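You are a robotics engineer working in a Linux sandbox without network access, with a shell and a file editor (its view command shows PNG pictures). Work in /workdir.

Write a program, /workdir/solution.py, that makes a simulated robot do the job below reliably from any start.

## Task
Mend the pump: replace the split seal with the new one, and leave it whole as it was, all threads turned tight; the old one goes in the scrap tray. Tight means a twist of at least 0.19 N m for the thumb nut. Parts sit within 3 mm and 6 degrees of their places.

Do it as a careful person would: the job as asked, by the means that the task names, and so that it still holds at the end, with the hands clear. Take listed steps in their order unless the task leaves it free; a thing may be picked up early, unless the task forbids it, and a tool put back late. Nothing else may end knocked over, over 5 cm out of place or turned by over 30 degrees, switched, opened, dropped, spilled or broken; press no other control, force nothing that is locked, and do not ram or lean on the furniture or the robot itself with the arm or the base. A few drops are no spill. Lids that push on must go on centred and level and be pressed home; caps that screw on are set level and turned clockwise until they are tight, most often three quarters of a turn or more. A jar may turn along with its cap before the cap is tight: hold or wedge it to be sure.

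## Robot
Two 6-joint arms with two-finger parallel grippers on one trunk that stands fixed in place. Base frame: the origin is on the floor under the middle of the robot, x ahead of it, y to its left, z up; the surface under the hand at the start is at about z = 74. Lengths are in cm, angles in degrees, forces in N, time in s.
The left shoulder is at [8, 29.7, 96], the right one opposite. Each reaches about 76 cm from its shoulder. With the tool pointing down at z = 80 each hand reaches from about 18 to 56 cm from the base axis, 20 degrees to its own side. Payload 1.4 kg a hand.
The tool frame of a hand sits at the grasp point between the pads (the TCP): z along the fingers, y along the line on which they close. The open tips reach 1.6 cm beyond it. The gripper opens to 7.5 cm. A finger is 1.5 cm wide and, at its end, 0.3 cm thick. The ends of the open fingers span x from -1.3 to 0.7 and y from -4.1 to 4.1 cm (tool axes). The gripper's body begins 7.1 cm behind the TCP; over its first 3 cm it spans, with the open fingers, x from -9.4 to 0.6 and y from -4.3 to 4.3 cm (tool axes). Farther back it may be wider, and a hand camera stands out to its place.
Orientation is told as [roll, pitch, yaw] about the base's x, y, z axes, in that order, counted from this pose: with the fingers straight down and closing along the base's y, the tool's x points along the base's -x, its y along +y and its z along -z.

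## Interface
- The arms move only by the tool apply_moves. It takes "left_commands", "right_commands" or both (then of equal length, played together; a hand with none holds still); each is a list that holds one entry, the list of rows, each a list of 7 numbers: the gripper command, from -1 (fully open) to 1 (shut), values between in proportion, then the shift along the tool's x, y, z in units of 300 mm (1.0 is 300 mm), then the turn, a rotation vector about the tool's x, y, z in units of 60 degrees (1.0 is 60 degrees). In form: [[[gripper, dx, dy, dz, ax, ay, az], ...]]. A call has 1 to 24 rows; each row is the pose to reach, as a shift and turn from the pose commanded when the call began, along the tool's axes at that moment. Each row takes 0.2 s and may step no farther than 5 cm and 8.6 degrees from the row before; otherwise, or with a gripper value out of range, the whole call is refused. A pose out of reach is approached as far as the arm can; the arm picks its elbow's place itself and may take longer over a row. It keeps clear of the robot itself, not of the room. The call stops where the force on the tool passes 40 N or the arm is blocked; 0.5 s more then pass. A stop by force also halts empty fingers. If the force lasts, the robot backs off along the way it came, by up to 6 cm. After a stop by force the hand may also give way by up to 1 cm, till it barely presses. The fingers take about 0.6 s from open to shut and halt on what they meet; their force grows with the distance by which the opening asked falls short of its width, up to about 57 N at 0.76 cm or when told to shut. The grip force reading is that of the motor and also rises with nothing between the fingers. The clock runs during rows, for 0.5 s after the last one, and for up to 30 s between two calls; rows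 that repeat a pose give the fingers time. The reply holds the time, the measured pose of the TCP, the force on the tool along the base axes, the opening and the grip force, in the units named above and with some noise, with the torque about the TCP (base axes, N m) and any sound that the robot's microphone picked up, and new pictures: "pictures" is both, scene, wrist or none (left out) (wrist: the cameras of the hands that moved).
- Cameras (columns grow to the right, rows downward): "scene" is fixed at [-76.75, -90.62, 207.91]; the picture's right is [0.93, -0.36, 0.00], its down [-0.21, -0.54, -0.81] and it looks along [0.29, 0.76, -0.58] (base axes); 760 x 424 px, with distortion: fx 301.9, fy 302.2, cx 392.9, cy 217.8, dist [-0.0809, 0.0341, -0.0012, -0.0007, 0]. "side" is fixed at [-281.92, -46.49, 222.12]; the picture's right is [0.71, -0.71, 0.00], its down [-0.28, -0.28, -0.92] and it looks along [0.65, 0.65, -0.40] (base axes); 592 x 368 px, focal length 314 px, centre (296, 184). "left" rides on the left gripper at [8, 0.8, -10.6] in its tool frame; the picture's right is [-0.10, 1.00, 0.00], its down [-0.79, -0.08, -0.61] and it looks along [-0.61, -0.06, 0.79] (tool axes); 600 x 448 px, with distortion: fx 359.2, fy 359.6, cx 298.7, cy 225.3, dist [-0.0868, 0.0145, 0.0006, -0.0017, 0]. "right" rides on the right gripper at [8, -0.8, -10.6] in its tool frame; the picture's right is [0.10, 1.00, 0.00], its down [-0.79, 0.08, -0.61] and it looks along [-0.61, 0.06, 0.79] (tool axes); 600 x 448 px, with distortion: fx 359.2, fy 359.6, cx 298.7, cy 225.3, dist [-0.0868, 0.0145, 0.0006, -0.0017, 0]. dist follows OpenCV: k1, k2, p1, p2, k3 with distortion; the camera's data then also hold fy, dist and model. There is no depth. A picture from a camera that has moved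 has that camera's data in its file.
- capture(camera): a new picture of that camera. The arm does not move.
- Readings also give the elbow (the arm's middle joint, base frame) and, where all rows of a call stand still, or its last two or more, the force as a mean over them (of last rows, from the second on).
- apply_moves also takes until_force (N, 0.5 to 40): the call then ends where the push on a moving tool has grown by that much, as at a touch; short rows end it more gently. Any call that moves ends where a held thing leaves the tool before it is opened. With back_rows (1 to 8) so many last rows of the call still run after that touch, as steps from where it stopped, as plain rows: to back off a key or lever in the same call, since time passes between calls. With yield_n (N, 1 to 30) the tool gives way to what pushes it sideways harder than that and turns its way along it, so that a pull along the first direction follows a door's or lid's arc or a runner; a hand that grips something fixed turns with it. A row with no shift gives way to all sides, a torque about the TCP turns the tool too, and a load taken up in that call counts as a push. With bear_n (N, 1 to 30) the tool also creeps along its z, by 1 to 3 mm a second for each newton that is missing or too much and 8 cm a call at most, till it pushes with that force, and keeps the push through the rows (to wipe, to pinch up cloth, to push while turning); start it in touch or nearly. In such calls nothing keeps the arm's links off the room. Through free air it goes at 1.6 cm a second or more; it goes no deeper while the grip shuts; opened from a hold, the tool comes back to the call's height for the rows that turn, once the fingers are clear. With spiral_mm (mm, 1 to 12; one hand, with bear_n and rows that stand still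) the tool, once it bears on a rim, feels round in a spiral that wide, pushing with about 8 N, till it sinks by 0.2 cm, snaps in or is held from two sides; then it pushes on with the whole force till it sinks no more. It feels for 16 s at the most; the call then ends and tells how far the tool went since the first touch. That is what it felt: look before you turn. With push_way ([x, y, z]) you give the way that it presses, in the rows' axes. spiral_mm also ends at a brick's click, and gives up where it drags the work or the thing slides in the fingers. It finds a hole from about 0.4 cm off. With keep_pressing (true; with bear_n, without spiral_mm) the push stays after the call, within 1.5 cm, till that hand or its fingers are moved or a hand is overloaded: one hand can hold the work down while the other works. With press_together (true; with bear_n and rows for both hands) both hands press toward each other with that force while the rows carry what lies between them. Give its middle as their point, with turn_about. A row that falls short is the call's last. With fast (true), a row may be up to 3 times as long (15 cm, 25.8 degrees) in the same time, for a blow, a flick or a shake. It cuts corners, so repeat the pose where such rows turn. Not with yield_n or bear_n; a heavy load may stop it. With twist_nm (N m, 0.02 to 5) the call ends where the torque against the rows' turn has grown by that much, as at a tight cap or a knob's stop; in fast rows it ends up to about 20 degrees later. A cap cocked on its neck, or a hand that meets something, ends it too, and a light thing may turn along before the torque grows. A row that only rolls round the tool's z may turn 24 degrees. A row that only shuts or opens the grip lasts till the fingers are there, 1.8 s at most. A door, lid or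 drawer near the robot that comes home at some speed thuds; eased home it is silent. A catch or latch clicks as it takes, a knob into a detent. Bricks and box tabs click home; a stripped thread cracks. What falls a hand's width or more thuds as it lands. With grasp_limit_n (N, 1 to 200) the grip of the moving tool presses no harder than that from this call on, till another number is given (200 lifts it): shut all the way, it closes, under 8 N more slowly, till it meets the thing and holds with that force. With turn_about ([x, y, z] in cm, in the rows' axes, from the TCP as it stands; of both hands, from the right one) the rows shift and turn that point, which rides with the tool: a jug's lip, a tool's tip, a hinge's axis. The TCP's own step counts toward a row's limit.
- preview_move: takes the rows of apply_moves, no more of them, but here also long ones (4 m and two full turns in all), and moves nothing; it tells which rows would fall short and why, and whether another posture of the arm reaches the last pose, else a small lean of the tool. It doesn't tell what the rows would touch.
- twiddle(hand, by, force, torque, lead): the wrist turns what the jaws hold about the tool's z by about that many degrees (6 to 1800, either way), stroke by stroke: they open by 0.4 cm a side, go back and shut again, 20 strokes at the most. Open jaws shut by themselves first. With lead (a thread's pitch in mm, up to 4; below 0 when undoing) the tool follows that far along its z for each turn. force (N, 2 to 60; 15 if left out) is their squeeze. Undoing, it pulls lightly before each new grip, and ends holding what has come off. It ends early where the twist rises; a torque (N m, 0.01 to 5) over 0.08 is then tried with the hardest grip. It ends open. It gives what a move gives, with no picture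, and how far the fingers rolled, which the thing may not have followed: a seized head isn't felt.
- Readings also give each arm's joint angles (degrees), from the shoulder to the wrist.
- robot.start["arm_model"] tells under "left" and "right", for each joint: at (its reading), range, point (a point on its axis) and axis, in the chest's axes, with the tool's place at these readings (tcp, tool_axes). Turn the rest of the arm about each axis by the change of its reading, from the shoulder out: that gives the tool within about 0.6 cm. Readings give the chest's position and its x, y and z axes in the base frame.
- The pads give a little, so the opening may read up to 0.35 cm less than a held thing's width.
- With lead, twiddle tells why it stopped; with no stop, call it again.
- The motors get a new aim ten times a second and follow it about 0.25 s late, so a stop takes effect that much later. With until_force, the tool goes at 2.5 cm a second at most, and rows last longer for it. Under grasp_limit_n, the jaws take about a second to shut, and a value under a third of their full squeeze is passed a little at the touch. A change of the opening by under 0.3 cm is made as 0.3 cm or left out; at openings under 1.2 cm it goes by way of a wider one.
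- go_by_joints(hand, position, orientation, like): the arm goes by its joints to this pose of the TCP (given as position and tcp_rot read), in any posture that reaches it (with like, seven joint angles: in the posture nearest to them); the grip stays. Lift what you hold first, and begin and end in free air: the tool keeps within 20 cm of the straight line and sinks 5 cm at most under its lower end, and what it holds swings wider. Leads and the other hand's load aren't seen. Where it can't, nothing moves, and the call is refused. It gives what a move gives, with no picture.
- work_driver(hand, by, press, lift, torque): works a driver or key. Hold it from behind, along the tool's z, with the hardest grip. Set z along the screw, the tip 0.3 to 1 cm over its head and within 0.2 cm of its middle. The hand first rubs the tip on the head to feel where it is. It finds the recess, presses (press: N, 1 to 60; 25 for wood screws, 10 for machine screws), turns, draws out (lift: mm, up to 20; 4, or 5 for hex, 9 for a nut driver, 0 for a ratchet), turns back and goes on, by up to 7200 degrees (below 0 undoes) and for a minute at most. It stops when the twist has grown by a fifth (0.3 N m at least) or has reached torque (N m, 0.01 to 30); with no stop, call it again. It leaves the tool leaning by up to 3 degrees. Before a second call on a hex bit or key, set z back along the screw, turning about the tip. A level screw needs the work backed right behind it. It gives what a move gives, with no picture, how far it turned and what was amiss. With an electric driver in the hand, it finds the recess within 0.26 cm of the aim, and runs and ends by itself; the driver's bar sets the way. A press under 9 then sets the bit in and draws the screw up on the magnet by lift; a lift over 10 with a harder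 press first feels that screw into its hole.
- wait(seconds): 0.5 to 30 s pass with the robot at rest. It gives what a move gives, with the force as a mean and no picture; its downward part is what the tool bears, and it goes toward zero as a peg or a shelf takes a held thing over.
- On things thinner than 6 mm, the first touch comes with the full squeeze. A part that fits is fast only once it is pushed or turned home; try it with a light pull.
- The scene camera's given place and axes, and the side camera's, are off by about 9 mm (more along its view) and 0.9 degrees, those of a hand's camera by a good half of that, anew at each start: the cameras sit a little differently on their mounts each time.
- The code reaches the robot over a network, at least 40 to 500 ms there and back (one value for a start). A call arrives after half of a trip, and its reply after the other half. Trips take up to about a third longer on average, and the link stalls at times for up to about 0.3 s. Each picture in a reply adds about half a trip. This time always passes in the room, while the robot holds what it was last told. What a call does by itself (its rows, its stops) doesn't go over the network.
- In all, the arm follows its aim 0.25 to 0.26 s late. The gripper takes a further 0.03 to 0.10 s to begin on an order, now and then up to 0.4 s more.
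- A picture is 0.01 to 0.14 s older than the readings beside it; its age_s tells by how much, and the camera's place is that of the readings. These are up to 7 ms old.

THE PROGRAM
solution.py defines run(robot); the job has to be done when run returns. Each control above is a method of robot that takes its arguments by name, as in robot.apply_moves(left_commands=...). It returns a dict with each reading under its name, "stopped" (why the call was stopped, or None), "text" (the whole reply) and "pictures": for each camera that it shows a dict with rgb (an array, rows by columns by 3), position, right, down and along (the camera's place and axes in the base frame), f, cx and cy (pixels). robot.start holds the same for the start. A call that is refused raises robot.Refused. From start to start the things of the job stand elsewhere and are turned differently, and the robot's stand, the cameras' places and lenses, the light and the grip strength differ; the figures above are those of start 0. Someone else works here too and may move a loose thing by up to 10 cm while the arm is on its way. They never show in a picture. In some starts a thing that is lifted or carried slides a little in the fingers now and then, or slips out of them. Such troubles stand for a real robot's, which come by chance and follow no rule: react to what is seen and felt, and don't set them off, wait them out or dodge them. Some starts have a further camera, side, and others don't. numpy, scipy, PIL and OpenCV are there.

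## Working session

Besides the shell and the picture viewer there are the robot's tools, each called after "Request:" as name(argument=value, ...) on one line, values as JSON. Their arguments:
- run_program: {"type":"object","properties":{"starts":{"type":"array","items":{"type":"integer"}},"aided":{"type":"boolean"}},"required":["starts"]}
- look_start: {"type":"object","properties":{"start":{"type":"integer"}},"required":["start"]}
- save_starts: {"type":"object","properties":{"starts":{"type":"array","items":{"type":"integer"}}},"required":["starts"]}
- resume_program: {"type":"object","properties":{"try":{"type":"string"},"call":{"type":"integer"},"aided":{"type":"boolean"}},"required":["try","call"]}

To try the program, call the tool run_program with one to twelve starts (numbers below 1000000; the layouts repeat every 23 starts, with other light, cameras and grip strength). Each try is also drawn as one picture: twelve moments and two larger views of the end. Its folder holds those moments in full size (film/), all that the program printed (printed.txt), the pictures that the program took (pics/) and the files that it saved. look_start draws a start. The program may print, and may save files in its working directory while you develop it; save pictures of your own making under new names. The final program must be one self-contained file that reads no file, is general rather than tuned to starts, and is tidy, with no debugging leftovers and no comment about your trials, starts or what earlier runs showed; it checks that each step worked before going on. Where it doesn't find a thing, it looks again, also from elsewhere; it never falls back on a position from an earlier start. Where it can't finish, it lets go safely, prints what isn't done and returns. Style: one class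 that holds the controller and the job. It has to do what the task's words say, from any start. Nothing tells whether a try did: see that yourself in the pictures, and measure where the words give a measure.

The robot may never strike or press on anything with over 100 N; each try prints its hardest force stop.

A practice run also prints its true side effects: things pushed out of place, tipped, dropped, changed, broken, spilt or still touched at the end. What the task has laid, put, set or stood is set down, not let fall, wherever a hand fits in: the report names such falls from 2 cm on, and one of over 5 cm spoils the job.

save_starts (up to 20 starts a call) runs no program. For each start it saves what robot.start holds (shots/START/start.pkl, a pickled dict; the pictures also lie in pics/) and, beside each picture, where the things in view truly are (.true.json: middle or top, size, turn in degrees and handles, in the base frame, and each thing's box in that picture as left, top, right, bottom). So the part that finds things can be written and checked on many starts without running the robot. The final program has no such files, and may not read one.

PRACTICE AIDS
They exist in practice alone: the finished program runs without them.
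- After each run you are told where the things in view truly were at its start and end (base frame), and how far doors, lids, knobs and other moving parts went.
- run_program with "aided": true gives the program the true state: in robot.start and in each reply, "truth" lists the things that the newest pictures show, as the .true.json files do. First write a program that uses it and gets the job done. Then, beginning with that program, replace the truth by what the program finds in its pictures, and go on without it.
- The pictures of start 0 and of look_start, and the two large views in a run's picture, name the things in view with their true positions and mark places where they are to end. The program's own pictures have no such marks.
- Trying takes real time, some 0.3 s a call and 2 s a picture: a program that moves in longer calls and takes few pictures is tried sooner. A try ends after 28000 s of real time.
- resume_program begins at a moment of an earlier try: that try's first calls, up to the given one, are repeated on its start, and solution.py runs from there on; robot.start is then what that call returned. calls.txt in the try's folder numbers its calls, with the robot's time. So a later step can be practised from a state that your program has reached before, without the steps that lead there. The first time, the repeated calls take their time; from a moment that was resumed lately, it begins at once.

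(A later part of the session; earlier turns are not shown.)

```bash
cd /workdir/dev && cat p2_ctl.py
```

```text
# ---------------------------------------------------------------- the job

WORKPLACE = (41.0, 12.0, 74.8)  # where the search for the pump begins, at the height of the board
BOARD = np.array([16.0, 34.0])  # from the pump to the board's edges; the leaflet rises behind the far one
OPEN = 7.5
PITCH, THREAD = 0.125, 0.75  # a nut's rise in one turn, and until it is free
TIGHT = 0.38  # N m as read, of which about 0.05 is the wrist's friction
STROKE = 1.8  # how far the piston may rise before the cylinder comes along
SPIGOT_TOP, ROD_TOP = 5.0, 15.4
TILT = 20  # of the fingers from the vertical, so that the gripper's body clears the pump
SEAL_HOLD = 4.85  # the opening that holds a seal and leaves it nearly round
SEAL_TILT, SEAL_GRIP = 22.5, (0, -0.55, 4.3)  # with these the hand passes both studs
PAD = np.array([-0.1, 0, 0.95])  # the middle of the pads' ends, in the tool frame
ELBOW_UP = np.array([0, 30, 90, 50, 90, 0.0])


class Setback(Exception):
    """A step went wrong in a way that another attempt may mend."""


def make_part(name, shape, seat=(0, 0, 0), width=0.0, pad=0.0, spot=(0, 0), weight=0.0, colour=None, place='pump'):
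    """A part that is width wide where the pads take it, pad above its foot, and is laid aside near spot.

    Its place is 'pump' (seated), 'loose' (on the pump, not seated), 'hand', 'board', 'tray' or None (unknown).
    """
    return Record(name=name, shape=shape, seat=frame(seat), pose=frame(seat), width=width, pad=pad, spot=spot,
                  weight=weight, colour=colour, place=place)


def waypoint(angles, opening=None, push=0.0):
    """Joint angles, the jaws' opening, and an upward force through the pads (N)."""
    return Record(angles=angles, opening=opening, push=push)


def grasp_at(point, yaw, tilt=TILT):
    return frame(point, attitude(yaw, tilt)) @ frame(-PAD)


class PumpMender:
    """Drives the arms, keeps track of where the hands and the parts are, and mends the pump."""

    def __init__(self, robot):
        self.robot, self.readings = robot, robot.start
        self.arms = {name: self.make_arm(name) for name in ('left', 'right')}
        self.arm = self.arms['right']
        self.bench, self.jolts = frame(WORKPLACE), 0
        self.nuts = [make_part(f'{name} nut', NUT, (0, side * STUD_Y, 12.6), 2.6, 1.1, (-9, 24 + 3 * side))
                     for name, side in (('left', 1), ('right', -1))]
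        self.yoke = make_part('yoke', YOKE, (0, 0, 11.6), 3.3, 1.0, (1, 17), 0.4)
        self.barrel = make_part('cylinder', BARREL, (0, 0, 4.2), 1.2, 10.1, (-8, 13), 2.8)
        self.old_seal = make_part('old seal', SEAL, (0, 0, 3.2), 5.1, 0.95, (-10, -8), colour='orange')
        self.new_seal = make_part('new seal', SEAL, (0, 0, 3.2), 5.1, 0.95, (-2, -14), colour='blue', place=None)
        self.tray = make_part('scrap tray', TRAY, colour='red', place=None)
        self.parts = [*self.nuts, self.yoke, self.barrel, self.old_seal, self.new_seal, self.tray]

    def make_arm(self, name):
        model, chest = self.readings['arm_model'][name], np.array(self.readings['chest position'])
        axes = np.array(model['axis'])[JOINTS]
        tool = frame(chest + model['tcp'], Rotation.from_matrix(np.transpose(model['tool_axes'])).as_matrix())
        chain = Record(at=np.array(model['at'])[JOINTS], range=np.array(model['range'])[JOINTS], tool=tool,
                       points=chest + np.array(model['point'])[JOINTS], axes=axes / norm(axes, axis=1)[:, None])
        chain.range[2, 0] = 20  # the elbow is kept bent
        arm = Record(name=name, chain=chain, angles=chain.at, load=np.zeros(6), doubt=np.full(6, 0.2), travel=0.0,
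                     sightings=[], opening=OPEN, held=None, grip=None, match=0.0, burden=0.0)
        self.update(arm)
        arm.command = arm.angles
        arm.given_mount = arm.mount = inv(arm.read) @ picture_pose(self.readings['pictures'][name])
        return arm

    # ------------------------------------------------------------ where the hand is

    def update(self, arm, read=None):
        """Takes in the newest readings of an arm."""
        if read is None:
            roll, pitch, yaw = self.readings[f'{arm.name}_tcp_rot']
            read = frame(self.readings[f'{arm.name}_position'], attitude(yaw, -pitch, roll))
        angles, _ = inverse(arm.chain, read, np.array(self.readings[f'{arm.name}_joint angles'])[JOINTS], -20)
        arm.travel += norm(angles - arm.angles)
        arm.read, arm.angles, arm.width = read, angles, self.readings[f'{arm.name}_gripper_width']

    def error_sources(self, arm, angles):
        """How each lasting error (bench, joint zeros, camera mount) at its usual size shifts the tool."""
        tool, jacobian = forward(arm.chain, angles)
        return np.hstack([lever(tool[:3, 3] - self.bench[:3, 3]) * (1, 1, 0.5, 0.2, 0.2, 2),
                          jacobian * (0.5, 0.7, 0.7, 2, 2, 2), 0.4 * lever((0, 0, 0), tool[:3, :3])[:, 3:]])

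    def error(self, arm, angles):
        """The step from the read to the true tool pose and its covariance, in the base frame.

        It is a regression on the sightings of the pump, in which near postures and recent ones count most.
        The pump stands loose, so each jolt may have slid it a little, and the bench frame with it.
        """
        older = sorted(arm.sightings[:-2], key=lambda s: norm(s.angles - angles) + 0.01 * (arm.travel - s.travel))
        known = arm.sightings[-2:] + older[:12]
        jolts = np.array([self.jolts, *(s.jolts for s in known)])
        postures = np.array([angles, *(s.angles for s in known)])
        travels = np.array([arm.travel + norm(angles - arm.angles), *(s.travel for s in known)])
        sources = np.vstack([self.error_sources(arm, angles), *(s.sources for s in known)])
        near = np.exp(-0.5 * (norm(postures[:, None] - postures, axis=2) / 25) ** 2)
        recent = np.exp(-np.abs(travels[:, None] - travels) / 8)
        slides = sources[:, [0, 1, 5]] * (0.06, 0.06, 0.3)
        cov = (sources @ sources.T + slides @ slides.T * np.kron(np.minimum.outer(jolts, jolts), np.ones((6, 6)))
               + np.kron(near, spread(0.12, 0.12, 0.12, 0.35, 0.35, 0.35))
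               + np.kron(recent, spread(0.05, 0.05, 0.05, 0.15, 0.15, 0.15)))
        if not known:
            return np.zeros(6), cov
        gain = np.linalg.solve(cov[6:, 6:] + block_diag(*(s.noise for s in known)), cov[6:, :6]).T
        return gain @ np.concatenate([s.step for s in known]), cov[:6, :6] - gain @ cov[6:, :6]

    def tool(self):
        """The true pose of the working hand."""
        return inv(self.bench) @ nudged(self.arm.read, self.error(self.arm, self.arm.angles)[0])

    def pad(self):
        return carry(self.tool(), PAD)

    def held_pose(self):
        return self.tool() @ self.arm.grip

    def aim(self, goal, exact=True):
        """The joint angles that have to be read for the hand to truly be at goal."""
        arm, goal = self.arm, self.bench @ goal
        angles, _ = inverse(arm.chain, goal, ELBOW_UP, 1.5)
        angles, miss = inverse(arm.chain, nudged(goal, -self.error(arm, angles)[0]), angles, 1.5)
        if norm(miss[:3]) > 0.6 and exact or norm(miss[:3]) > 3 or norm(miss[3:]) > (8 if exact else 25):
            raise Setback('a pose is out of reach')
        return angles

    def reaches(self, goal, arm=None):
        arm, goal = arm or self.arm, self.bench @ goal
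        angles, miss = inverse(arm.chain, goal, ELBOW_UP, 5)
        if norm(miss) < 10:
            angles, miss = inverse(arm.chain, nudged(goal, -self.error(arm, angles)[0]), angles, 5)
        return norm(miss) < 0.1 and angles[2] > 28

    def bearing(self, point, arm=None):
        """The heading from an arm's shoulder to a point."""
        x, y = point[:2] - carry(inv(self.bench), (arm or self.arm).chain.points[0])[:2]
        return np.degrees(np.arctan2(y, x))

    # ------------------------------------------------------------ moving

    def follow(self, path, touching=False, **options):
        """Plays a path of waypoints with the working arm.

        A joint stays put until its command is a dead band away from it, so the command leads each joint by
        that much the way it is to go. The joints are springs, so a push is made by leading them further.
        """
        arm, longest = self.arm, (14, 25) if options.get('fast') else (4.8, 8.4)
        target = arm.angles + arm.load
        lead, run, rows = np.zeros(6), np.zeros(6), []
        last = start = forward(arm.chain, arm.command)[0]
        for point in path:
            tool, jacobian = forward(arm.chain, point.angles)
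            rise = (lever(tool[:3, :3] @ PAD) @ jacobian)[2]
            arm.load = np.degrees(rise) / 100 * (point.push + arm.burden) / STIFFNESS
            change, target = point.angles + arm.load - target, point.angles + arm.load
            run = np.where(np.abs(change) > 0.02, np.where(run * change > 0, run, 0) + change, run)
            lead = np.clip(lead + 14 * change, -1, 1)
            arm.command = np.clip(target + lead * dead_band(arm.chain, point.angles), *arm.chain.range.T)
            arm.opening = arm.opening if point.opening is None else point.opening
            step = gap(forward(arm.chain, arm.command)[0], last)
            count = 1 + int(max(norm(step[:3]) / longest[0], norm(step[3:]) / longest[1]))
            for _ in range(count):
                last = nudged(last, step / count)
                rows.append((last, arm.opening))
        before = arm.angles
        for first in range(0, len(rows), 24):
            shifts = [(gap(inv(start) @ pose, np.eye(4)), opening) for pose, opening in rows[first:first + 24]]
            self.send([[1 - 2 * opening / OPEN, *(shift / (30, 30, 30, 60, 60, 60)).round(6).tolist()]
                       for shift, opening in shifts], options)
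            start = rows[first:first + 24][-1][0]
        arm.doubt = arm.doubt + 3e-4 * norm(arm.angles - before)
        if not touching:
            self.learn_sag(run)

    def send(self, rows, options):
        """Makes one call. An early end of it, or jaws that have shut on nothing, is a setback."""
        arm = self.arm
        try:
            self.readings = self.robot.apply_moves(**{f'{arm.name}_commands': [rows]}, pictures='none', **options)
            reason = self.readings['stopped'] or 'out of reach' in self.readings['text'] and 'a pose was out of reach'
        except self.robot.Refused as refusal:
            reason = f'a move was refused: {refusal}'
        self.update(arm)
        if reason:
            arm.command, arm.load, arm.doubt = arm.angles, np.zeros(6), np.ones(6)
            self.jolts += 4
        if arm.held and arm.width < 0.75 * arm.held.width:
            self.lose_held()
        if reason:
            raise Setback(reason)

    def lose_held(self):
        arm, part = self.arm, self.arm.held
        part.pose, part.place, arm.held, arm.burden = self.held_pose(), None, None, 0.0
        raise Setback(f'the {part.name} slipped out of the fingers')

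    def learn_sag(self, run):
        """In free air a joint that has just run far lies a dead band behind its command; the rest is sag."""
        arm = self.arm
        band, sliding = dead_band(arm.chain, arm.angles), np.abs(run) > 1
        slack, gain = arm.command - arm.load - arm.angles, sliding * arm.doubt / (arm.doubt + 0.04)
        slack = slack - gain * (slack - np.sign(run) * band)
        arm.command = arm.angles + arm.load + np.clip(slack, -band - 0.5, band + 0.5)
        arm.doubt = (1 - gain) * arm.doubt

    def move(self, *goals, pace=3.0, touching=False, **how):
        """Goes through the goals in straight lines, by pace cm a row; all but the last may be missed a little."""
        chain, path, angles = self.arm.chain, [], self.arm.angles
        for goal in goals:
            last, end = forward(chain, angles)[0], forward(chain, self.aim(goal, goal is goals[-1]))[0]
            step = 2 * gap(between(last, end, 0.5), last)
            count = 1 + int(max(norm(step[:3]) / pace, norm(step[3:]) / min(7, 5 * pace)))
            for k in range(1, count + 1):
                angles, _ = inverse(chain, between(last, end, k / count), angles, 1.5)
                path.append(waypoint(angles, **how))
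        self.follow(path + path[-1:], touching)

    def rise(self, height, pace=1.5, touching=False):
        """Lifts the hand straight up, or as nearly as it reaches."""
        angles = self.aim(raised(self.tool(), height), False)
        read = forward(self.arm.chain, angles)[0]
        self.move(inv(self.bench) @ nudged(read, self.error(self.arm, angles)[0]), pace=pace, touching=touching)

    def press(self, goal, force):
        """Pushes down on what the hand touches at goal."""
        self.follow([waypoint(self.aim(goal), push=-force)] * 3, touching=True)

    def flow(self, point):
        """How each joint shifts a point of the tool and turns the tool, for a degree."""
        tool, jacobian = forward(self.arm.chain, self.arm.angles)
        return lever((0, 0, 0), self.bench[:3, :3].T) @ lever(tool[:3, :3] @ point) @ jacobian

    def by_shoulder(self, rise, point=PAD):
        """Joint angles that raise a point of the tool. One joint alone follows a known arc, whatever its friction."""
        return self.arm.angles + np.eye(6)[1] * rise / self.flow(point)[2, 1]

    def by_wrist(self, shift, turn=0.0, point=PAD):
        """Joint angles that shift a point of the tool sideways and turn it. The wrist makes the finest steps."""
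        return self.arm.angles + np.r_[0, 0, 0, np.linalg.solve(self.flow(point)[[0, 1, 5], 3:], np.r_[shift, turn])]

    def trim(self, angles):
        """Makes a fine step in free air; what the joints miss it by is put down to sag."""
        self.follow([waypoint(angles)] * 2, touching=True)
        self.arm.command = self.arm.command - np.clip(0.5 * (angles - self.arm.angles), -0.3, 0.3)

    def set_jaws(self, opening):
        self.follow([waypoint(self.arm.angles, opening)] * 2, touching=True)

    def travel(self, goal, **how):
        """Goes to a pose over whatever stands in the way."""
        here, arm = self.tool(), self.arm
        points = hand_points(max(arm.width, how.get('opening', 0)))
        if arm.held:
            points = np.vstack([points, carry(arm.grip, footprint(arm.held.shape))])
        step = 2 * gap(between(here, goal, 0.5), here)
        if norm(step[:2]) < 1.2 and norm(step[3:]) < 8:
            return self.move(goal, pace=2, **how)
        shares = np.linspace(0, 1, 3 + int(norm(step[:2]) + norm(step[3:]) / 4))[1:-1]
        obstacles = BLOCK + self.shapes('pump', 'loose', 'board')
        top = max(here[2, 3], goal[2, 3])
        for height in [None, *np.arange(top, top + 20, 1.5)]:
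            start, end = (pose if height is None else raised(pose, height - pose[2, 3]) for pose in (here, goal))
            swept = np.vstack([carry(between(start, end, share), points) for share in shares])
            if min(clearance(swept, solid) for solid in obstacles) > 1.5:
                break
        return self.move(*([] if height is None else [start, end]), goal, pace=4, **how)

    def park(self):
        """Lifts the working hand and draws it back to its own side."""
        side = 1 if self.arm.name == 'left' else -1
        self.travel(inv(self.bench) @ frame((27, 37 * side, 99), attitude(0, 10)))

    def use(self, arm):
        if arm is not self.arm:
            self.park()
            self.arm = arm
            self.find_pump()

    # ------------------------------------------------------------ seeing

    def shapes(self, *places, but=None):
        return [solid for part in self.parts if part.place in places and part is not but
                for solid in placed(part.shape, part.pose)]

    def shape_of(self, part):
        """A part's shape; the jaws narrow a seal along its y."""
        squashed = part is self.arm.held and part.shape is SEAL and self.arm.width < 5.02
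        return placed(SEAL, np.diag([1, self.arm.width / 5.2, 1, 1])) if squashed else part.shape

    def held_shape(self):
        return placed(self.shape_of(self.arm.held), self.held_pose()) if self.arm.held else []

    def others(self, part):
        """Everything that may hide a part."""
        held = [] if part is self.arm.held else self.held_shape()
        return BLOCK + self.shapes('pump', 'loose', 'board', but=part) + held

    def snapshot(self):
        """Takes a picture. The first good one with open jaws tells where the camera sits on the hand."""
        arm = self.arm
        picture = self.robot.capture(camera=arm.name)['pictures'][arm.name]
        self.update(arm, picture_pose(picture) @ inv(arm.given_mount))
        view = make_view(picture)
        if arm.mount is arm.given_mount:
            mount, quality = fit_mount(view, arm.given_mount, arm.width)
            arm.mount = mount if quality > 0.7 else arm.mount
        mask_hand(view, arm.mount, arm.width)
        view.pose = self.tool() @ arm.mount
        return view

    def look(self, at_pump=False):
        """Takes a picture and, where it shows the pump, learns from it where the hand truly is."""
        view = self.snapshot()
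        if not self.register(view) and at_pump:
            self.jolts += 10
            if not self.register(view, 6):
                raise Setback('the pump is not where it was')
        return view

    def register(self, view, doubt=2):
        """Fits the pump's model to a picture and keeps the result as a sighting."""
        arm, tool = self.arm, self.bench @ self.tool()
        shape, others = BLOCK + self.shapes('pump'), self.shapes('loose', 'board') + self.held_shape()
        prior = doubt * self.error(arm, arm.angles)[1]
        fit = fit_edges(view, lambda eye: seen_edges(shape, eye, others),
                        lambda step: inv(nudged(tool, step) @ arm.mount) @ self.bench, prior)
        if fit.count < 150 or fit.quality < 0.38:
            return False
        noise = inv(inv(fit.cov) - 0.99 * inv(prior))
        step = gap(nudged(tool, noise @ inv(fit.cov) @ fit.step), arm.read)
        arm.sightings.append(Record(angles=arm.angles, travel=arm.travel, jolts=self.jolts, step=step, noise=noise,
                                    sources=self.error_sources(arm, arm.angles)))
        view.pose = self.tool() @ arm.mount
        return True

    def fit_shape(self, view, shape, pose, prior, others=(), face=None):
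        """Fits a shape near pose; the fit gets the pose found. face is the colour of a seal's upper face."""
        def trust(step):
            if face is None:
                return 1.0
            points = carry(nudged(pose, step) @ shape[0].at, contour(2.2, 1.0)[:, :3])
            for solid in others:
                points = points[~hidden(points, view.pose[:3, 3], solid)]
            return min(1.0, colour_share(view, face, points) / 0.8)

        near = placed(others, inv(pose))
        fit = fit_edges(view, lambda eye: seen_edges(shape, eye, near),
                        lambda step: inv(view.pose) @ nudged(pose, step), prior, trust)
        fit.pose = nudged(pose, fit.step)
        return fit

    def fit_part(self, view, part, pose, prior):
        face = part.colour if part.shape is SEAL else None
        return self.fit_shape(view, self.shape_of(part), pose, prior, self.others(part), face)

    def with_stroke(self, rise):
        """How the cylinder hangs below the hand if the held piston has risen that far in it."""
        grip = self.arm.grip
        return grip @ frame((0, 0, carry(inv(grip), PAD)[2] - self.barrel.pad - rise))

    def look_at_held(self, at_pump=False):
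        """Looks how the held part sits in the fingers and returns its pose."""
        def fit_near(grip, *sigmas):
            pose = tool @ grip
            about_pads = lever(pose[:3, 3] - carry(tool, PAD), tool[:3, :3])
            return self.fit_part(view, part, pose, about_pads @ spread(*sigmas) @ about_pads.T)

        view, arm, part = self.look(at_pump), self.arm, self.arm.held
        tool = self.tool()
        fit = fit_near(arm.grip, 0.12, 0.08, 0.12, 1.5, 2.5, 1.5)
        if part is self.barrel:
            fit = max(fit, *(fit_near(self.with_stroke(rise), 0.12, 0.08, 0.25, 1.5, 2.5, 1.5)
                             for rise in np.linspace(0, STROKE, 4)), key=lambda fit: fit.quality)
        if fit.quality < arm.match - 0.08:
            for turn in (0, -20, 20, -40, 40) if part.shape is SEAL else (0, -15, 15):
                other = fit_near(frame(PAD, rot((0, turn, 0))) @ frame(-PAD) @ arm.grip, 0.5, 0.1, 0.5, 2, 7, 2)
                fit = other if other.quality > fit.quality + 0.06 else fit
        if part.shape is SEAL and fit.quality < 0.2:
            self.lose_held()
        if fit.quality > 0.3:
            arm.grip, arm.match = inv(tool) @ fit.pose, (arm.match + fit.quality) / 2
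        self.note('held', np.r_[gap(self.held_pose(), np.eye(4)), fit.quality])
        return self.held_pose()

    def height_on_pump(self, part, height, doubt=0.25):
        """Looks how high a part sits on its stud or spigot, expecting it at about height."""
        guess = frame((*part.seat[:2, 3], height), part.pose[:3, :3])
        fit = self.fit_part(self.look(True), part, guess, spread(0.08, 0.08, doubt, 2, 2, 1))
        self.note(part.name, np.r_[gap(fit.pose, np.eye(4)), fit.quality])
        if fit.quality < 0.35:
            part.place = None
            raise Setback(f'the {part.name} is not seen on the pump')
        part.pose = frame((*part.seat[:2, 3], fit.pose[2, 3]))
        return fit.pose[2, 3]

    def locate(self, part, view, doubt):
        """Looks for a part on the board, about doubt from where it was."""
        fit = self.fit_part(view, part, part.pose, spread(doubt, doubt, min(doubt, 0.4), 0.7, 0.7, 10 * doubt))
        self.note('locate ' + part.name, np.r_[gap(fit.pose, np.eye(4)), fit.quality, fit.count])
        if fit.quality < 0.38 or fit.count < 25:
            part.place = None
            raise Setback(f'the {part.name} is not where it was')
        part.pose = frame(fit.pose[:3, 3], rot((0, 0, yaw_of(fit.pose))))

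    def views_of(self, point):
        """Takes pictures of a point from several sides, and then of the rest of the board."""
        rest = sorted(np.mgrid[-8:9:16, -24:25:16].reshape(2, -1).T, key=lambda other: norm(other - point[:2]))
        sides = [(point, turn) for turn in (0, -45, 45, -80)] + [(other, turn) for turn in (0, -50) for other in rest]
        for target, turn in sides:
            yaw = self.bearing(target) + turn
            poses = (grasp_at((*target[:2], 22) - back * ahead(yaw), yaw) for back in (11, 17, 23))
            pose = next(filter(self.reaches, poses), None)
            if pose is not None:
                self.travel(pose, **({} if self.arm.held else {'opening': OPEN}))
                yield self.snapshot()

    def find_pump(self):
        """Looks for the pump and, unless it stands where it stood, sets the bench frame by it."""
        known = any(arm.sightings for arm in self.arms.values())
        shape = BLOCK + self.shapes('pump')
        colour = next((part.colour for part in self.parts if part.colour and part.place == 'pump'), None)
        for count, view in enumerate(self.views_of(np.zeros(2))):
            if self.arm.mount is self.arm.given_mount and count < 3:
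                continue
            if known and self.register(view, 5):
                return
            poses = places_by_colour(view, colour, 3.8, (0, -10, 10)) if colour and count < 3 else \
                places_by_edges(view, shape, (0, -12, 12, -24, 24), [])
            fits = [self.fit_shape(view, shape, pose, spread(1, 1, 0.7, 2, 2, 3)) for pose in poses]
            best = max((fit for fit in fits if fit.count > 250), key=lambda fit: fit.quality, default=None)
            self.note('pump', np.r_[gap(best.pose, np.eye(4)), best.quality, best.count] if best else [])
            if best and best.quality > 0.48:
                shift = frame(carry(best.pose, (0, 0, 4)) * (1, 1, 0), rot((0, 0, yaw_of(best.pose))))
                self.bench = self.bench @ shift
                for part in self.parts:
                    if part.place not in ('pump', 'loose'):
                        part.pose = inv(shift) @ part.pose
                if self.register(view):
                    return
        raise Setback('the pump was not found')

    def find(self, part):
        """Looks for a part, first where it was seen last. What looks like it is checked from another side."""
        for view in self.views_of(part.pose[:2, 3]):
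            self.register(view)
            if self.spot_on_pump(part, view):
                return
            if self.spot_on_board(part, view):
                for other in islice(self.views_of(part.pose[:2, 3]), 8):
                    if norm(other.pose[:3, 3] - view.pose[:3, 3]) > 6 and part.place:
                        self.register(other)
                        with suppress(Setback):
                            return self.locate(part, other, 0.8)
                        part.place = 'board'
                part.place = None
        raise Setback(f'the {part.name} was not found')

    def spot_on_board(self, part, view):
        others = self.others(part)
        yaws = range(0, 180, 12) if part is self.yoke else (0, 30, 60, 90, 120, 150) if part is self.tray else [0]
        poses = places_by_colour(view, part.colour, part.shape[0].ends[1] / 2, yaws) if part.colour else \
            places_by_edges(view, part.shape, yaws, others)
        fits = [self.fit_part(view, part, pose, spread(0.8, 0.8, 0.5, 1, 1, 8)) for pose in poses
                if all(np.abs(pose[:2, 3]) < BOARD + 6) and min(clearance(pose[None, :3, 3], s) for s in others) > 0.8]
        best = max((fit for fit in fits if fit.count > 50), key=lambda fit: fit.quality, default=None)
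        self.note('spot ' + part.name, np.r_[gap(best.pose, np.eye(4)), best.quality, best.count] if best else [])
        if best and best.quality > 0.48:
            part.pose, part.place = frame(best.pose[:3, 3], rot((0, 0, yaw_of(best.pose)))), 'board'
        return part.place is not None

    def spot_on_pump(self, part, view):
        """Looks whether a lost part has dropped onto its stud or spigot; a seal may lie cocked there."""
        occupied = part is self.new_seal and self.old_seal.place in ('pump', 'loose')
        if part is self.tray or occupied or norm(part.pose[:2, 3] - part.seat[:2, 3]) > 4:
            return False
        fits = [self.fit_part(view, part, raised(part.seat, rise), spread(0.1, 0.1, 0.4, 3, 3, 1))
                for rise in (0, 0.8, 1.6, 2.4)]
        if part.shape is SEAL:
            fits += [self.fit_part(view, part, frame((0, 0, SPIGOT_TOP - 0.4), rot(22 * ahead(yaw))),
                                   spread(0.3, 0.3, 0.3, 8, 8, 1)) for yaw in range(0, 360, 60)]
        best = max(fits, key=lambda fit: fit.quality * (fit.count > 60))
        self.note('on pump ' + part.name, np.r_[gap(best.pose, np.eye(4)), best.quality, best.count])
        if best.quality > 0.5 and best.count > 60:
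            part.pose, part.place = best.pose, 'loose'
        return part.place is not None
```

```bash
cd /workdir/dev && cat p3_job.py
```

```text
    def note(self, tag, values):
        pass

    # ------------------------------------------------------------ taking from the board and setting down

    def grasp_for(self, part, pose, yaw, tilt):
        """The pose that takes a part. A seal is held a little behind the pads, so that it fits between the studs."""
        forward_by = 0.3 if part.shape is SEAL else 0
        return grasp_at(pose[:3, 3] + forward_by * ahead(yaw) + (0, 0, part.pad), yaw, tilt)

    def approach_for(self, part, pose, arm, tilt, margin=0.1):
        """The heading from which an arm best gets at a part that stands at pose, or None."""
        if part is self.yoke:
            yaws = yaw_of(pose) + np.array([-90, 90])
        else:
            usual = self.bearing(pose[:2, 3], arm) if part.shape is SEAL else 0
            yaws = usual + np.array(sorted(range(-105, 106, 15), key=abs))
        obstacles, best = BLOCK + self.shapes('pump', 'loose', 'board', but=part), (margin, None)
        for yaw in yaws:
            goal = self.grasp_for(part, pose, yaw, tilt)
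            points = np.vstack([carry(goal, hand_points(min(OPEN, part.width + 2.2))),
                                carry(pose, footprint(part.shape))[:None if margin > 1 else 0]])
            room = min(2.0, *(clearance(points, solid) for solid in obstacles),
                       (BOARD[0] - points[:, 0] + 0.7 * points[:, 2]).min())
            if room > best[0] and self.reaches(goal, arm) and self.reaches(raised(goal, 3), arm):
                best = (room + 0.1, yaw)
        return best[1]

    def grip(self, part, force=30, opening=None):
        """Shuts the jaws on a part and checks its width. A seal is soft: the jaws go only to a given opening."""
        arm = self.arm
        opening = opening or (SEAL_HOLD if part.shape is SEAL else max(0, part.width - 1.5))
        self.follow([waypoint(arm.angles, opening)] * 7, touching=True, grasp_limit_n=force)
        if abs(arm.width - part.width) > 0.6:
            self.set_jaws(min(OPEN, part.width + 1.5))
            raise Setback(f'the {part.name} was not gripped')
        self.hold(part)

    def hold(self, part):
        arm = self.arm
        if part is not self.yoke:
            part.pose = frame(part.pose[:3, 3], rot((0, 0, heading(self.tool()))))
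        arm.held, arm.grip, part.place = part, inv(self.tool()) @ part.pose, 'hand'
        arm.grip[1, 3] -= (arm.grip @ (0, 0, part.pad, 1))[1]
        arm.burden, arm.match = part.weight, 0.65

    def release(self, place, opening):
        arm, part = self.arm, self.arm.held
        part.pose, part.place, arm.held, arm.burden = self.held_pose(), place, None, 0.0
        eased = self.by_shoulder(0.05)
        self.follow([waypoint(eased)] * 2 + [waypoint(eased, opening)] * 3, touching=True)

    def pick(self, part, yaw, tilt):
        """Takes a part from the board."""
        self.travel(raised(self.grasp_for(part, part.pose, yaw, tilt), 3), opening=min(OPEN, part.width + 2.2))
        self.locate(part, self.look(), 0.8)
        for height in (1.5, 0, 0, 0):
            if part is self.yoke:
                yaw += (yaw_of(part.pose) - yaw) % 180 - 90
            self.move(raised(self.grasp_for(part, part.pose, yaw, tilt), height), pace=1.2, touching=not height)
            self.locate(part, self.look(), 0.3 if height else 0.15)
            miss = gap(self.grasp_for(part, part.pose, yaw, tilt), self.tool())[:3]
            self.note('pick', miss)
            if not height and abs(miss @ ahead(yaw)) < 0.2 and norm(miss) < 0.4 and miss[2] > -0.25:
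                break
        self.grip(part, 40 if part is self.barrel else 30)
        self.rise(2.5 + STROKE * (part is self.barrel), 1.0, touching=True)
        self.look_at_held()

    def upright(self, foot, yaw):
        """The tool pose that holds the part upright with its foot at a point, with the hand heading yaw."""
        grip, axes = self.arm.grip, attitude(yaw, TILT)
        axis = axes @ grip[:3, 2]
        turn = np.cross(axis, (0, 0, 1))
        axes = rot(np.degrees(turn * np.arctan2(norm(turn), axis[2]) / (norm(turn) + 1e-9))) @ axes
        if self.arm.held is self.yoke:
            axes = rot((0, 0, (yaw - yaw_of(axes @ grip[:3, :3])) % 180 - 90)) @ axes
        return frame(foot - axes @ grip[:3, 3], axes)

    def free_spot(self, part):
        """The clear place nearest to a part's usual one, and the heading from which to set it down there."""
        arm, tilt = self.arm, lean(self.arm.grip @ np.diag([-1, 1, -1, 1]))
        taker, taker_tilt = (self.arms['right'], 30) if part is self.old_seal else (self.arms['left'], TILT)
        spots = part.spot + np.mgrid[-20:21:2, -20:21:2].reshape(2, -1).T
        for spot in sorted(spots[(np.abs(spots) < BOARD - 4).all(1)], key=lambda spot: norm(spot - part.spot)):
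            pose = frame((*spot, 0))
            yaw = self.approach_for(part, pose, arm, tilt, 1.5)
            if yaw is not None and self.approach_for(part, pose, taker, taker_tilt, 1.5) is not None:
                return pose[:3, 3], yaw
        raise Setback(f'there is no room for the {part.name}')

    def set_down(self, foot, yaw, place, opening):
        """Lowers the held part from above the point foot until it stands, and lets go."""
        part = self.arm.held
        self.move(self.upright(foot + (0, 0, 0.8), yaw), pace=1.2)
        if part is self.barrel:
            self.move(self.upright(foot, yaw), pace=0.5, touching=True)
            self.arm.burden, self.arm.grip = 0.0, self.with_stroke(0)
            for force in (0, 1, 2, 3):
                if self.held_pose()[2, 3] > 0.5:
                    self.move(self.upright(foot, yaw), pace=0.5, touching=True, push=-force)
        for depth in (0.4, 0.9, 1.4):
            goal = self.upright(foot - (0, 0, depth), yaw)
            self.move(goal, pace=0.5, touching=True)
            if self.tool()[2, 3] > goal[2, 3] + 0.25:
                break
        self.release(place, opening)
        part.pose = frame((*part.pose[:2, 3], foot[2]), rot((0, 0, yaw_of(part.pose))))
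        self.rise(4, 2)

    def set_aside(self):
        part = self.arm.held
        foot, yaw = self.free_spot(part)
        self.travel(self.upright(foot + (0, 0, 2.5), yaw))
        self.look_at_held()
        self.set_down(foot, yaw, 'board', min(OPEN, part.width + 1.6))
        self.locate(part, self.look(), 0.4)

    def fetch(self, part, arm):
        """Takes a part from the board, best with the given arm, else in any way so that it can be moved nearer."""
        other = self.arms['left' if arm.name == 'right' else 'right']
        tilts = (TILT, 30, 38) if arm.name == 'left' else (30, 38)
        for taker, tilt in [(arm, tilt) for tilt in tilts] + [(other, 30), (other, 38)]:
            if self.approach_for(part, part.pose, taker, tilt) is not None:
                self.use(taker)
                yaw = self.approach_for(part, part.pose, taker, tilt)
                if yaw is not None:
                    return self.pick(part, yaw, tilt)
        part.place = None
        raise Setback(f'the {part.name} cannot be reached')

    def scrap(self):
        """Sets the held seal down in the scrap tray."""
        tray = self.tray
        for height, doubt in ((6, 1.0), (4, 0.3)):
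            if tray.place is None:
                self.find(tray)
            yaw = self.bearing(tray.pose[:2, 3])
            self.travel(self.upright(tray.pose[:3, 3] + (0, 0, height), yaw))
            self.locate(tray, self.look(), doubt)
        self.look_at_held()
        self.set_down(tray.pose[:3, 3] + (0, 0, 0.4), yaw, 'tray', 6.0)
        view, seal = self.look(), self.old_seal
        inside = carry(tray.pose, np.mgrid[-4:4:17j, -4:4:17j, 1.4:2].reshape(3, -1).T)
        self.note('in tray', [colour_share(view, seal.colour, inside)])
        if colour_share(view, seal.colour, inside) < 0.05:
            seal.place = None
            raise Setback('the old seal is not seen in the tray')

    # ------------------------------------------------------------ working on the pump

    def reach_onto(self, point, yaw, tilt, opening, heights):
        """Lowers the open hand to a point of the pump, looking on the way."""
        for height in heights:
            goal = grasp_at(np.add(point, (0, 0, height)), yaw, tilt)
            if height == heights[0]:
                self.travel(goal, opening=opening)
            else:
                self.move(goal, pace=1.2, touching=not height)
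            self.look(True)

    def line_up(self, mouth):
        """Steers the held part until its foot would land on the point mouth if the shoulder lowered it."""
        arm = self.arm
        for count in range(8):
            pose = self.look_at_held(True)
            arc = self.flow(arm.grip[:3, 3])[:3, 1]
            miss = (mouth - pose[:3, 3] - arc / arc[2] * (mouth[2] - pose[2, 3]))[:2]
            turn = -yaw_of(pose) if arm.held is self.yoke else 0.0
            self.note('line', np.r_[miss, turn, pose[2, 3] - mouth[2]])
            if norm(miss) + 0.06 * abs(turn) < 0.08 + 0.01 * count:
                return
            angles = self.by_wrist(0.8 * miss, 0.8 * turn, arm.grip[:3, 3])
            if pose[2, 3] < mouth[2] + 0.25:
                angles = self.by_shoulder(mouth[2] + 0.6 - pose[2, 3], arm.grip[:3, 3])
            self.trim(angles)

    def lower_to(self, height, push=0.0):
        """Lowers the held part's foot by the shoulder alone."""
        rise = height - self.held_pose()[2, 3]
        count = 1 + int(abs(rise) / 0.3)
        path = [waypoint(self.by_shoulder(rise * (k + 1) / count, self.arm.grip[:3, 3]), push=-push)
                for k in range(count)]
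        self.follow(path + path[-1:], touching=True)

    def start_onto(self, mouth, yaw, depth, coax=None):
        """Gets the held part onto the stud or spigot that ends at mouth, at least depth down it."""
        for offset in (0, 0.15, -0.15, 0):
            self.check_hold()
            self.move(self.upright(mouth + (0, 0, 0.9), yaw), pace=1, touching=offset != 0)
            self.line_up(mouth + offset * ahead(yaw))
            for attempt in range(3):
                if attempt < 2 or coax is None:
                    self.lower_to(mouth[2] - depth - 0.2 - 0.3 * attempt)
                else:
                    coax()
                pose = self.look_at_held(True)
                if norm(pose[:2, 3] - mouth[:2]) > 0.5 or lean(pose) > 13:
                    break
                if pose[2, 3] < mouth[2] - depth:
                    return
            self.lower_to(mouth[2] + 0.9)
        raise Setback(f'the {self.arm.held.name} does not go on')

    def sits_well(self):
        """Whether the held part sits in the fingers as the work on the pump needs it."""
        part, hand = self.arm.held, inv(self.arm.grip)
        tilt, pad = lean(hand @ np.diag([-1, 1, -1, 1])), carry(hand, PAD)
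        self.note('sits', np.r_[tilt, pad])
        if part.shape is SEAL:
            return 14 < tilt < 25 and -0.3 < pad[0] < 0.8 and 0.5 < pad[2] < 1.5
        return 12 < tilt < 28 and norm(pad[:2]) < 0.8 and (part is self.barrel or abs(pad[2] - part.pad) < 0.6)

    def check_hold(self):
        if not self.sits_well():
            raise Setback(f'the {self.arm.held.name} has shifted in the fingers')

    # ------------------------------------------------------------ the nuts

    def swing(self, centre):
        """The headings between which the hand can turn about an upright axis."""
        ends = []
        for side in (-10, 10):
            yaw = -20
            while abs(yaw + 20) < 100 and all(self.reaches(grasp_at(centre + (0, 0, z), yaw + side)) for z in (0, 2)):
                yaw += side
            ends.append(yaw)
        if ends[1] - ends[0] < 40:
            raise Setback('a nut is out of reach')
        return ends

    def arc(self, centre, start, end, pace, push=0.0):
        """Waypoints that turn the hand about an upright axis, by pace degrees a row."""
        yaws = np.linspace(start, end, 1 + int(np.ceil(abs(end - start) / pace)))[1:]
        return [waypoint(self.aim(grasp_at(centre, yaw)), push=push) for yaw in yaws]

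    def stroke(self, centre, start, end, force, push):
        """Opens the jaws, goes round the nut at centre to the heading start, grips it and turns it to end."""
        path = [waypoint(self.arm.angles), waypoint(self.arm.angles, 3.8)]
        path += self.arc(centre, heading(self.tool()), start, 23)
        path += [path[-1], waypoint(path[-1].angles, 1.8), *self.arc(centre, start, end, 20, push)]
        self.follow(path, touching=True, fast=True, grasp_limit_n=force)

    def reach_nut(self, nut):
        """Brings the open jaws round a nut; returns the headings between which they can turn it."""
        centre = carry(nut.pose, (0, 0, nut.pad))
        low, high = self.swing(centre)
        if norm(self.pad() - centre) > 0.8:
            self.reach_onto(centre, np.clip(0, low, high), TILT, 3.8, (3, 0))
        return low, high

    def unscrew(self, nut):
        seated = nut.seat[2, 3]
        low, high = self.swing(carry(nut.seat, (0, 0, nut.pad)))
        for yaw in (high, (low + high) / 2, low):
            self.travel(grasp_at(carry(nut.pose, (0, 0, nut.pad + 2)), yaw), opening=3.8)
            self.look(True)
        self.move(grasp_at(carry(nut.pose, (0, 0, nut.pad)), low + 5), pace=1)
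        nut.place = 'loose'
        height = self.height_on_pump(nut, nut.pose[2, 3])
        for _ in range(int(12 * 360 / (high - low))):
            centre = (*nut.seat[:2, 3], min(height, seated + THREAD) + nut.pad)
            stiff = height < seated + 0.12
            self.stroke(centre, low, high, 45 if stiff else 25, -3 if stiff else 3.5)
            self.jolts += stiff
            lifted = self.pad()[2] - nut.pad
            if lifted > STUD_TOP - 0.2 and self.arm.width > 2.2:
                nut.pose = frame(self.pad() - (0, 0, nut.pad))
            else:
                height = self.height_on_pump(nut, max(height + PITCH * (high - low) / 360, lifted - 0.2), 0.3)
            if nut.pose[2, 3] > seated + THREAD + 0.3:
                self.hold(nut)
                self.rise(2.5, 1.2, touching=True)
                return self.look_at_held()
        raise Setback(f'the {nut.name} does not come off')

    def start_nut(self, nut):
        def coax():
            now = heading(self.tool())
            self.follow([waypoint(self.aim(self.upright(mouth - (0, 0, 0.4), turned)), push=-2)
                         for turned in np.linspace(now, now - 50, 8)], touching=True)

        mouth = np.array([*nut.seat[:2, 3], STUD_TOP])
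        low, high = self.swing(mouth)
        yaw = min(max(0, low + 50), high)
        self.travel(self.upright(mouth + (0, 0, 2.5), yaw))
        self.look_at_held(True)
        self.start_onto(mouth, yaw, 0.35, coax)
        self.follow(self.arc(mouth + (0, 0, nut.pad - 0.6), heading(self.tool()), low, 20, -2), True, fast=True)
        self.release('loose', 3.8)
        self.height_on_pump(nut, STUD_TOP - 0.7)

    def run_down(self, nut):
        """Turns a nut down until it just meets the yoke. Further alone, it would tip the yoke."""
        low, high = self.reach_nut(nut)
        height = self.height_on_pump(nut, nut.pose[2, 3])
        for count in range(int(14 * 360 / (high - low))):
            if height < nut.seat[2, 3] + 0.04:
                break
            turn = min(high - low, (height - nut.seat[2, 3]) / PITCH * 360)
            self.stroke((*nut.seat[:2, 3], height + nut.pad - 0.05), high, high - turn, 15, -2)
            before, height = height, self.height_on_pump(nut, height - PITCH * turn / 360)
            if height < nut.seat[2, 3] + 0.15 and height > before - 0.01:
                break
        else:
            raise Setback(f'the {nut.name} does not run down')
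        nut.place, nut.pose = 'pump', nut.seat
        self.set_jaws(3.8)
        self.rise(2.5)

    def tighten(self, nut):
        """Turns a seated nut in small steps until the twist is reached; returns how far it turned."""
        centre, turned = carry(nut.seat, (0, 0, nut.pad)), 0
        low, high = self.reach_nut(nut)
        low, high = max(low, -100), min(high, 40)
        while turned < 720:
            self.stroke(centre, high, high - 4, 45, -3)
            yaw, twist = high - 4, 0.15
            while yaw > low and twist < TIGHT:
                yaw = max(low, yaw - np.clip((TIGHT + 0.04 - twist) / 0.02, 4, 16))
                self.follow([waypoint(self.aim(grasp_at(centre, yaw)), push=-3)] * 4, touching=True)
                self.jolts += 1
                twist = self.readings[f'{self.arm.name}_wrist_torque'][2]
                self.note('twist', [yaw, heading(self.tool()), twist])
            turned += high - yaw
            if twist >= TIGHT:
                self.follow([waypoint(self.arm.angles)] * 2, touching=True)
                self.set_jaws(3.8)
                self.rise(2.5)
                return turned
            self.look(True)
        raise Setback(f'the {nut.name} does not get tight')

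    # ------------------------------------------------------------ the yoke and the cylinder

    def take_yoke(self, yoke):
        self.reach_onto(carry(yoke.pose, (0, 0, yoke.pad)), -90, TILT, 5.2, (5, 2, 0))
        self.grip(yoke)
        start = self.upright(yoke.seat[:3, 3], -90)
        self.move(raised(start, 2.8), pace=0.5, touching=True)
        self.move(raised(start, 5.5), pace=1.2, touching=True)
        self.look_at_held(True)

    def start_yoke(self, yoke):
        self.travel(self.upright((0, 0, ROD_TOP + 1.5), -90))
        self.look_at_held(True)
        self.move(self.upright((0, 0, ROD_TOP + 0.6), -90), pace=1)
        self.look_at_held(True)
        self.start_onto(np.array([0, 0, STUD_TOP]), -90, 0.4)
        self.lower_yoke(yoke)

    def lower_yoke(self, yoke):
        if yoke.place == 'loose':
            self.reach_onto(carry(yoke.pose, (0, 0, yoke.pad)), -90, TILT, 5.2, (4, 1.5, 0))
            self.grip(yoke)
        for push, (x, y) in zip((1, 2, 3, 4, 5, 6), ((0, 0), (0, 0), (0.4, 0), (-0.4, 0), (0, 0.4), (0, -0.4))):
            self.move(self.upright((x, y, yoke.seat[2, 3]), -90), pace=0.4, touching=True, push=-push)
            if self.look_at_held(True)[2, 3] < yoke.seat[2, 3] + 0.25:
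                break
        self.release('loose', 5.2)
        height = self.height_on_pump(yoke, yoke.pose[2, 3])
        self.rise(4)
        if height > yoke.seat[2, 3] + 0.25:
            raise Setback('the yoke does not go down')
        yoke.place, yoke.pose = 'pump', yoke.seat

    def take_barrel(self, part):
        """The piston's rod carries the cylinder, the spacer and the guide bush, so that they stay together."""
        self.reach_onto(carry(part.pose, (0, 0, part.pad)), 0, TILT, 3.4, (4, 1.8, 0))
        self.grip(part, 40)
        self.arm.grip = self.with_stroke(STROKE)
        for force in (0, 2, 4):
            self.move(self.upright((0, 0, SPIGOT_TOP + 1.5), 0), pace=0.7, touching=True, push=force)
            if self.look_at_held(True)[2, 3] > SPIGOT_TOP + 0.7:
                return self.move(self.upright((-8, 0, SPIGOT_TOP + 1.5), 0), pace=2)
        raise Setback('the cylinder does not come off')

    def start_barrel(self, part):
        for x in (-8, 0):
            (self.travel if x else self.move)(self.upright((x, 0, SPIGOT_TOP + 1.6), 0))
            self.look_at_held(True)
        self.start_onto(np.array([0, 0, SPIGOT_TOP]), 0, 0.5)
        self.lower_barrel(part)

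    def lower_barrel(self, part):
        """Pushes the piston home by its rod, and then the cylinder by the guide bush."""
        if part.place == 'loose':
            self.reach_onto(carry(part.pose, (0, 0, part.pad)), 0, TILT, 3.4, (4, 1.8, 0))
            self.grip(part, 40)
        self.arm.burden, self.arm.grip = 0.0, self.with_stroke(0)
        goal = self.upright(part.seat[:3, 3], 0)
        self.move(goal, pace=0.5, touching=True)
        for force in (3, 7, 12):
            self.press(goal, force)
            self.look(True)
            self.note('piston', self.held_pose()[:3, 3])
        self.release('loose', 3.0)
        if self.height_on_pump(part, part.seat[2, 3] + 0.3, 0.4) > part.seat[2, 3] + 0.15:
            on_bush = grasp_at(carry(part.seat, (0.3, 0, 8.2)), 0)
            self.move(on_bush, pace=0.5, touching=True)
            for force in (5, 12):
                self.press(on_bush, force)
        self.rise(4)
        if self.height_on_pump(part, part.seat[2, 3] + 0.2, 0.3) > part.seat[2, 3] + 0.35:
            raise Setback('the cylinder does not go down')
        part.place, part.pose = 'pump', part.seat

    # ------------------------------------------------------------ the seals

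    def draw_seal(self, height):
        """Pulls the held seal up the spigot, a little harder each time, until its foot is above height."""
        start = self.tool()
        for lead in np.arange(1, 8, 0.5):
            self.jolts += 1
            with suppress(Setback):  # the seal gives in the jaws as it comes free, which stops the call
                self.move(raised(start, lead), pace=0.5, touching=True)
            self.note('lead', [lead, lead + start[2, 3] - self.tool()[2, 3]])
            if not self.arm.held:
                break
            if self.look_at_held(True)[2, 3] > height:
                return
        raise Setback('the old seal does not come off')

    def take_seal(self, seal):
        """The studs let the fingers reach only the top edge of a seated seal, so it is drawn up in stages."""
        if lean(seal.pose) > 12:
            self.tamp(seal, (0, 4, 8))
        self.reach_onto(SEAL_GRIP, -90, SEAL_TILT, 6.4, (12, 5, 1.5))
        for _ in range(5):
            height = self.height_on_pump(seal, seal.pose[2, 3])
            low = height < seal.seat[2, 3] + 0.7
            self.move(grasp_at(SEAL_GRIP, -90, SEAL_TILT) if low else grasp_at((0, -0.3, height + 0.65), -90),
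                      pace=0.7, touching=True)
            self.look(True)
            self.grip(seal, 40, 4.5)
            self.draw_seal(seal.seat[2, 3] + 0.85 if low else SPIGOT_TOP + 0.3)
            if self.held_pose()[2, 3] > SPIGOT_TOP + 0.3:
                above = [grasp_at((0, -0.3, z), -90) for z in (10, STUD_TOP + 2.5) if z > self.pad()[2]]
                self.move(*above, pace=2.5)
                return self.look_at_held()
            self.follow([waypoint(self.by_shoulder(-0.05))] * 2, touching=True)
            self.release('loose', 6.2)
        raise Setback('the old seal does not come off')

    def start_seal(self, seal):
        def coax():
            self.lower_to(SPIGOT_TOP - 0.5, 6)

        self.travel(self.upright((0, 0, STUD_TOP + 1.5), -90))
        self.look_at_held(True)
        self.check_hold()
        self.move(self.upright((0, 0, 9), -90), pace=2)
        self.look_at_held(True)
        self.start_onto(np.array([0, 0, SPIGOT_TOP]), -90, 0.15, coax)
        self.release('loose', 6.2)
        self.height_on_pump(seal, seal.pose[2, 3])
        self.rise(1.8, 1)

    def tamp(self, seal, forces):
        """Presses a seal down with the fingertips, on both sides of the spigot; returns the height of its foot."""
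        def tips_on(height):
            return np.array([0, -0.45, height + 1.8])

        heights = (0.5,) if self.pad()[2] < 9 and norm(self.pad()[:2]) < 1.5 else (11, 4, 1.5)
        self.reach_onto(tips_on(seal.pose[2, 3]), -90, SEAL_TILT, 4.1, heights)
        for force in forces:
            self.press(grasp_at(tips_on(max(seal.seat[2, 3], seal.pose[2, 3] - 0.8)), -90, SEAL_TILT), force)
            self.jolts += 1
            self.height_on_pump(seal, self.pad()[2] - 1.9, 0.2)
        self.move(grasp_at(tips_on(SPIGOT_TOP), -90, SEAL_TILT), pace=1, touching=True)
        height = self.height_on_pump(seal, seal.pose[2, 3])
        self.move(grasp_at((0, -0.45, STUD_TOP + 2.5), -90))
        return height

    def press_seal(self, seal):
        if self.tamp(seal, (0, 6, 12, 18, 24)) > seal.seat[2, 3] + 0.45:
            raise Setback('the new seal does not go home')
        seal.place, seal.pose = 'pump', seal.seat

    # ------------------------------------------------------------ the whole job

    def advance(self, part, place):
        """Takes the next step that brings a part nearer to a place."""
        take, start, finish = (self.take_seal, self.start_seal, self.press_seal) if part.shape is SEAL else \
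            (self.unscrew, self.start_nut, self.run_down) if part.shape is NUT else \
            (self.take_yoke, self.start_yoke, self.lower_yoke) if part is self.yoke else \
            (self.take_barrel, self.start_barrel, self.lower_barrel)
        arm = self.arms['right' if place == 'tray' else 'left']
        self.note(f'>> {part.name}: {part.place} -> {place}', [])
        if part.place is None:
            self.find(part)
        elif part.place == 'board':
            self.fetch(part, arm)
        elif part.place != 'hand':
            self.use(self.arms['left'])
            (finish if place == 'pump' else take)(part)
        elif place == 'tray' and self.arm is arm:
            self.scrap()
        elif place == 'pump' and self.arm is arm and self.sits_well():
            start(part)
        else:
            self.set_aside()

    def bring(self, part, place):
        for _ in range(10):
            if part.place == place:
                return
            self.advance(part, place)
        raise Setback(f'the {part.name} does not get to the {place}')

    def tighten_both(self):
        """Tightens the nuts in turn until one that was tight is still so after the other."""
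        self.use(self.arms['left'])
        for count in range(7):
            if self.tighten(self.nuts[count % 2]) < 25 and count > 1:
                return
        raise Setback('the nuts do not stay tight')

    def back_off(self):
        """Frees the hand, lifts it and makes sure where the pump and the held part are."""
        arm = self.arm
        if not arm.held:
            self.set_jaws(min(OPEN, arm.width + 1.2))
        if arm.held is self.barrel and norm(self.held_pose()[:2, 3]) < 5:
            arm.grip = self.with_stroke(STROKE)
            self.move(*(self.upright((x, 0, SPIGOT_TOP + 1.6), 0) for x in (0, -8)), pace=1, touching=True)
        elif arm.held is not self.barrel:
            self.rise(np.clip(ROD_TOP + 2.5 - self.pad()[2], 1, 20 if norm(self.pad()[:2]) < 8 else 3), touching=True)
        if not self.register(self.snapshot(), 5):
            self.find_pump()
        if arm.held:
            self.look_at_held()

    def attempt(self, step, *arguments):
        """Makes a step, and again after a setback."""
        for count in range(6):
            try:
                if count:
                    self.back_off()
                return step(*arguments)
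            except Setback as setback:
                print(f'Setback: {setback}.')
                if count == 5:
                    raise

    def plan(self):
        """The job's steps: what each achieves, and the method that makes it with its arguments."""
        return [('find the pump', self.use, self.arms['left']),
                *((f'find the {part.name}', self.bring, part, 'board') for part in (self.new_seal, self.tray)),
                *((f'take off the {part.name}', self.bring, part, 'board')
                  for part in (*self.nuts, self.yoke, self.barrel, self.old_seal)),
                *((f'fit the {part.name}', self.bring, part, 'pump')
                  for part in (self.new_seal, self.barrel, self.yoke, *self.nuts[::-1])),
                ('tighten the nuts', self.tighten_both),
                ('put the old seal in the scrap tray', self.bring, self.old_seal, 'tray')]

    def mend(self):
        steps = self.plan()
        try:
            while steps:
                self.attempt(*steps[0][1:])
                steps.pop(0)
            print('The pump is mended, and the old seal lies in the scrap tray.')
        except Setback:
            print('Not done: ' + '; '.join(step[0] for step in steps) + '.')
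            with suppress(Setback):
                self.back_off()
                if self.arm.held:
                    self.set_aside()
        with suppress(Setback):
            self.park()


def run(robot):
    PumpMender(robot).mend()
```

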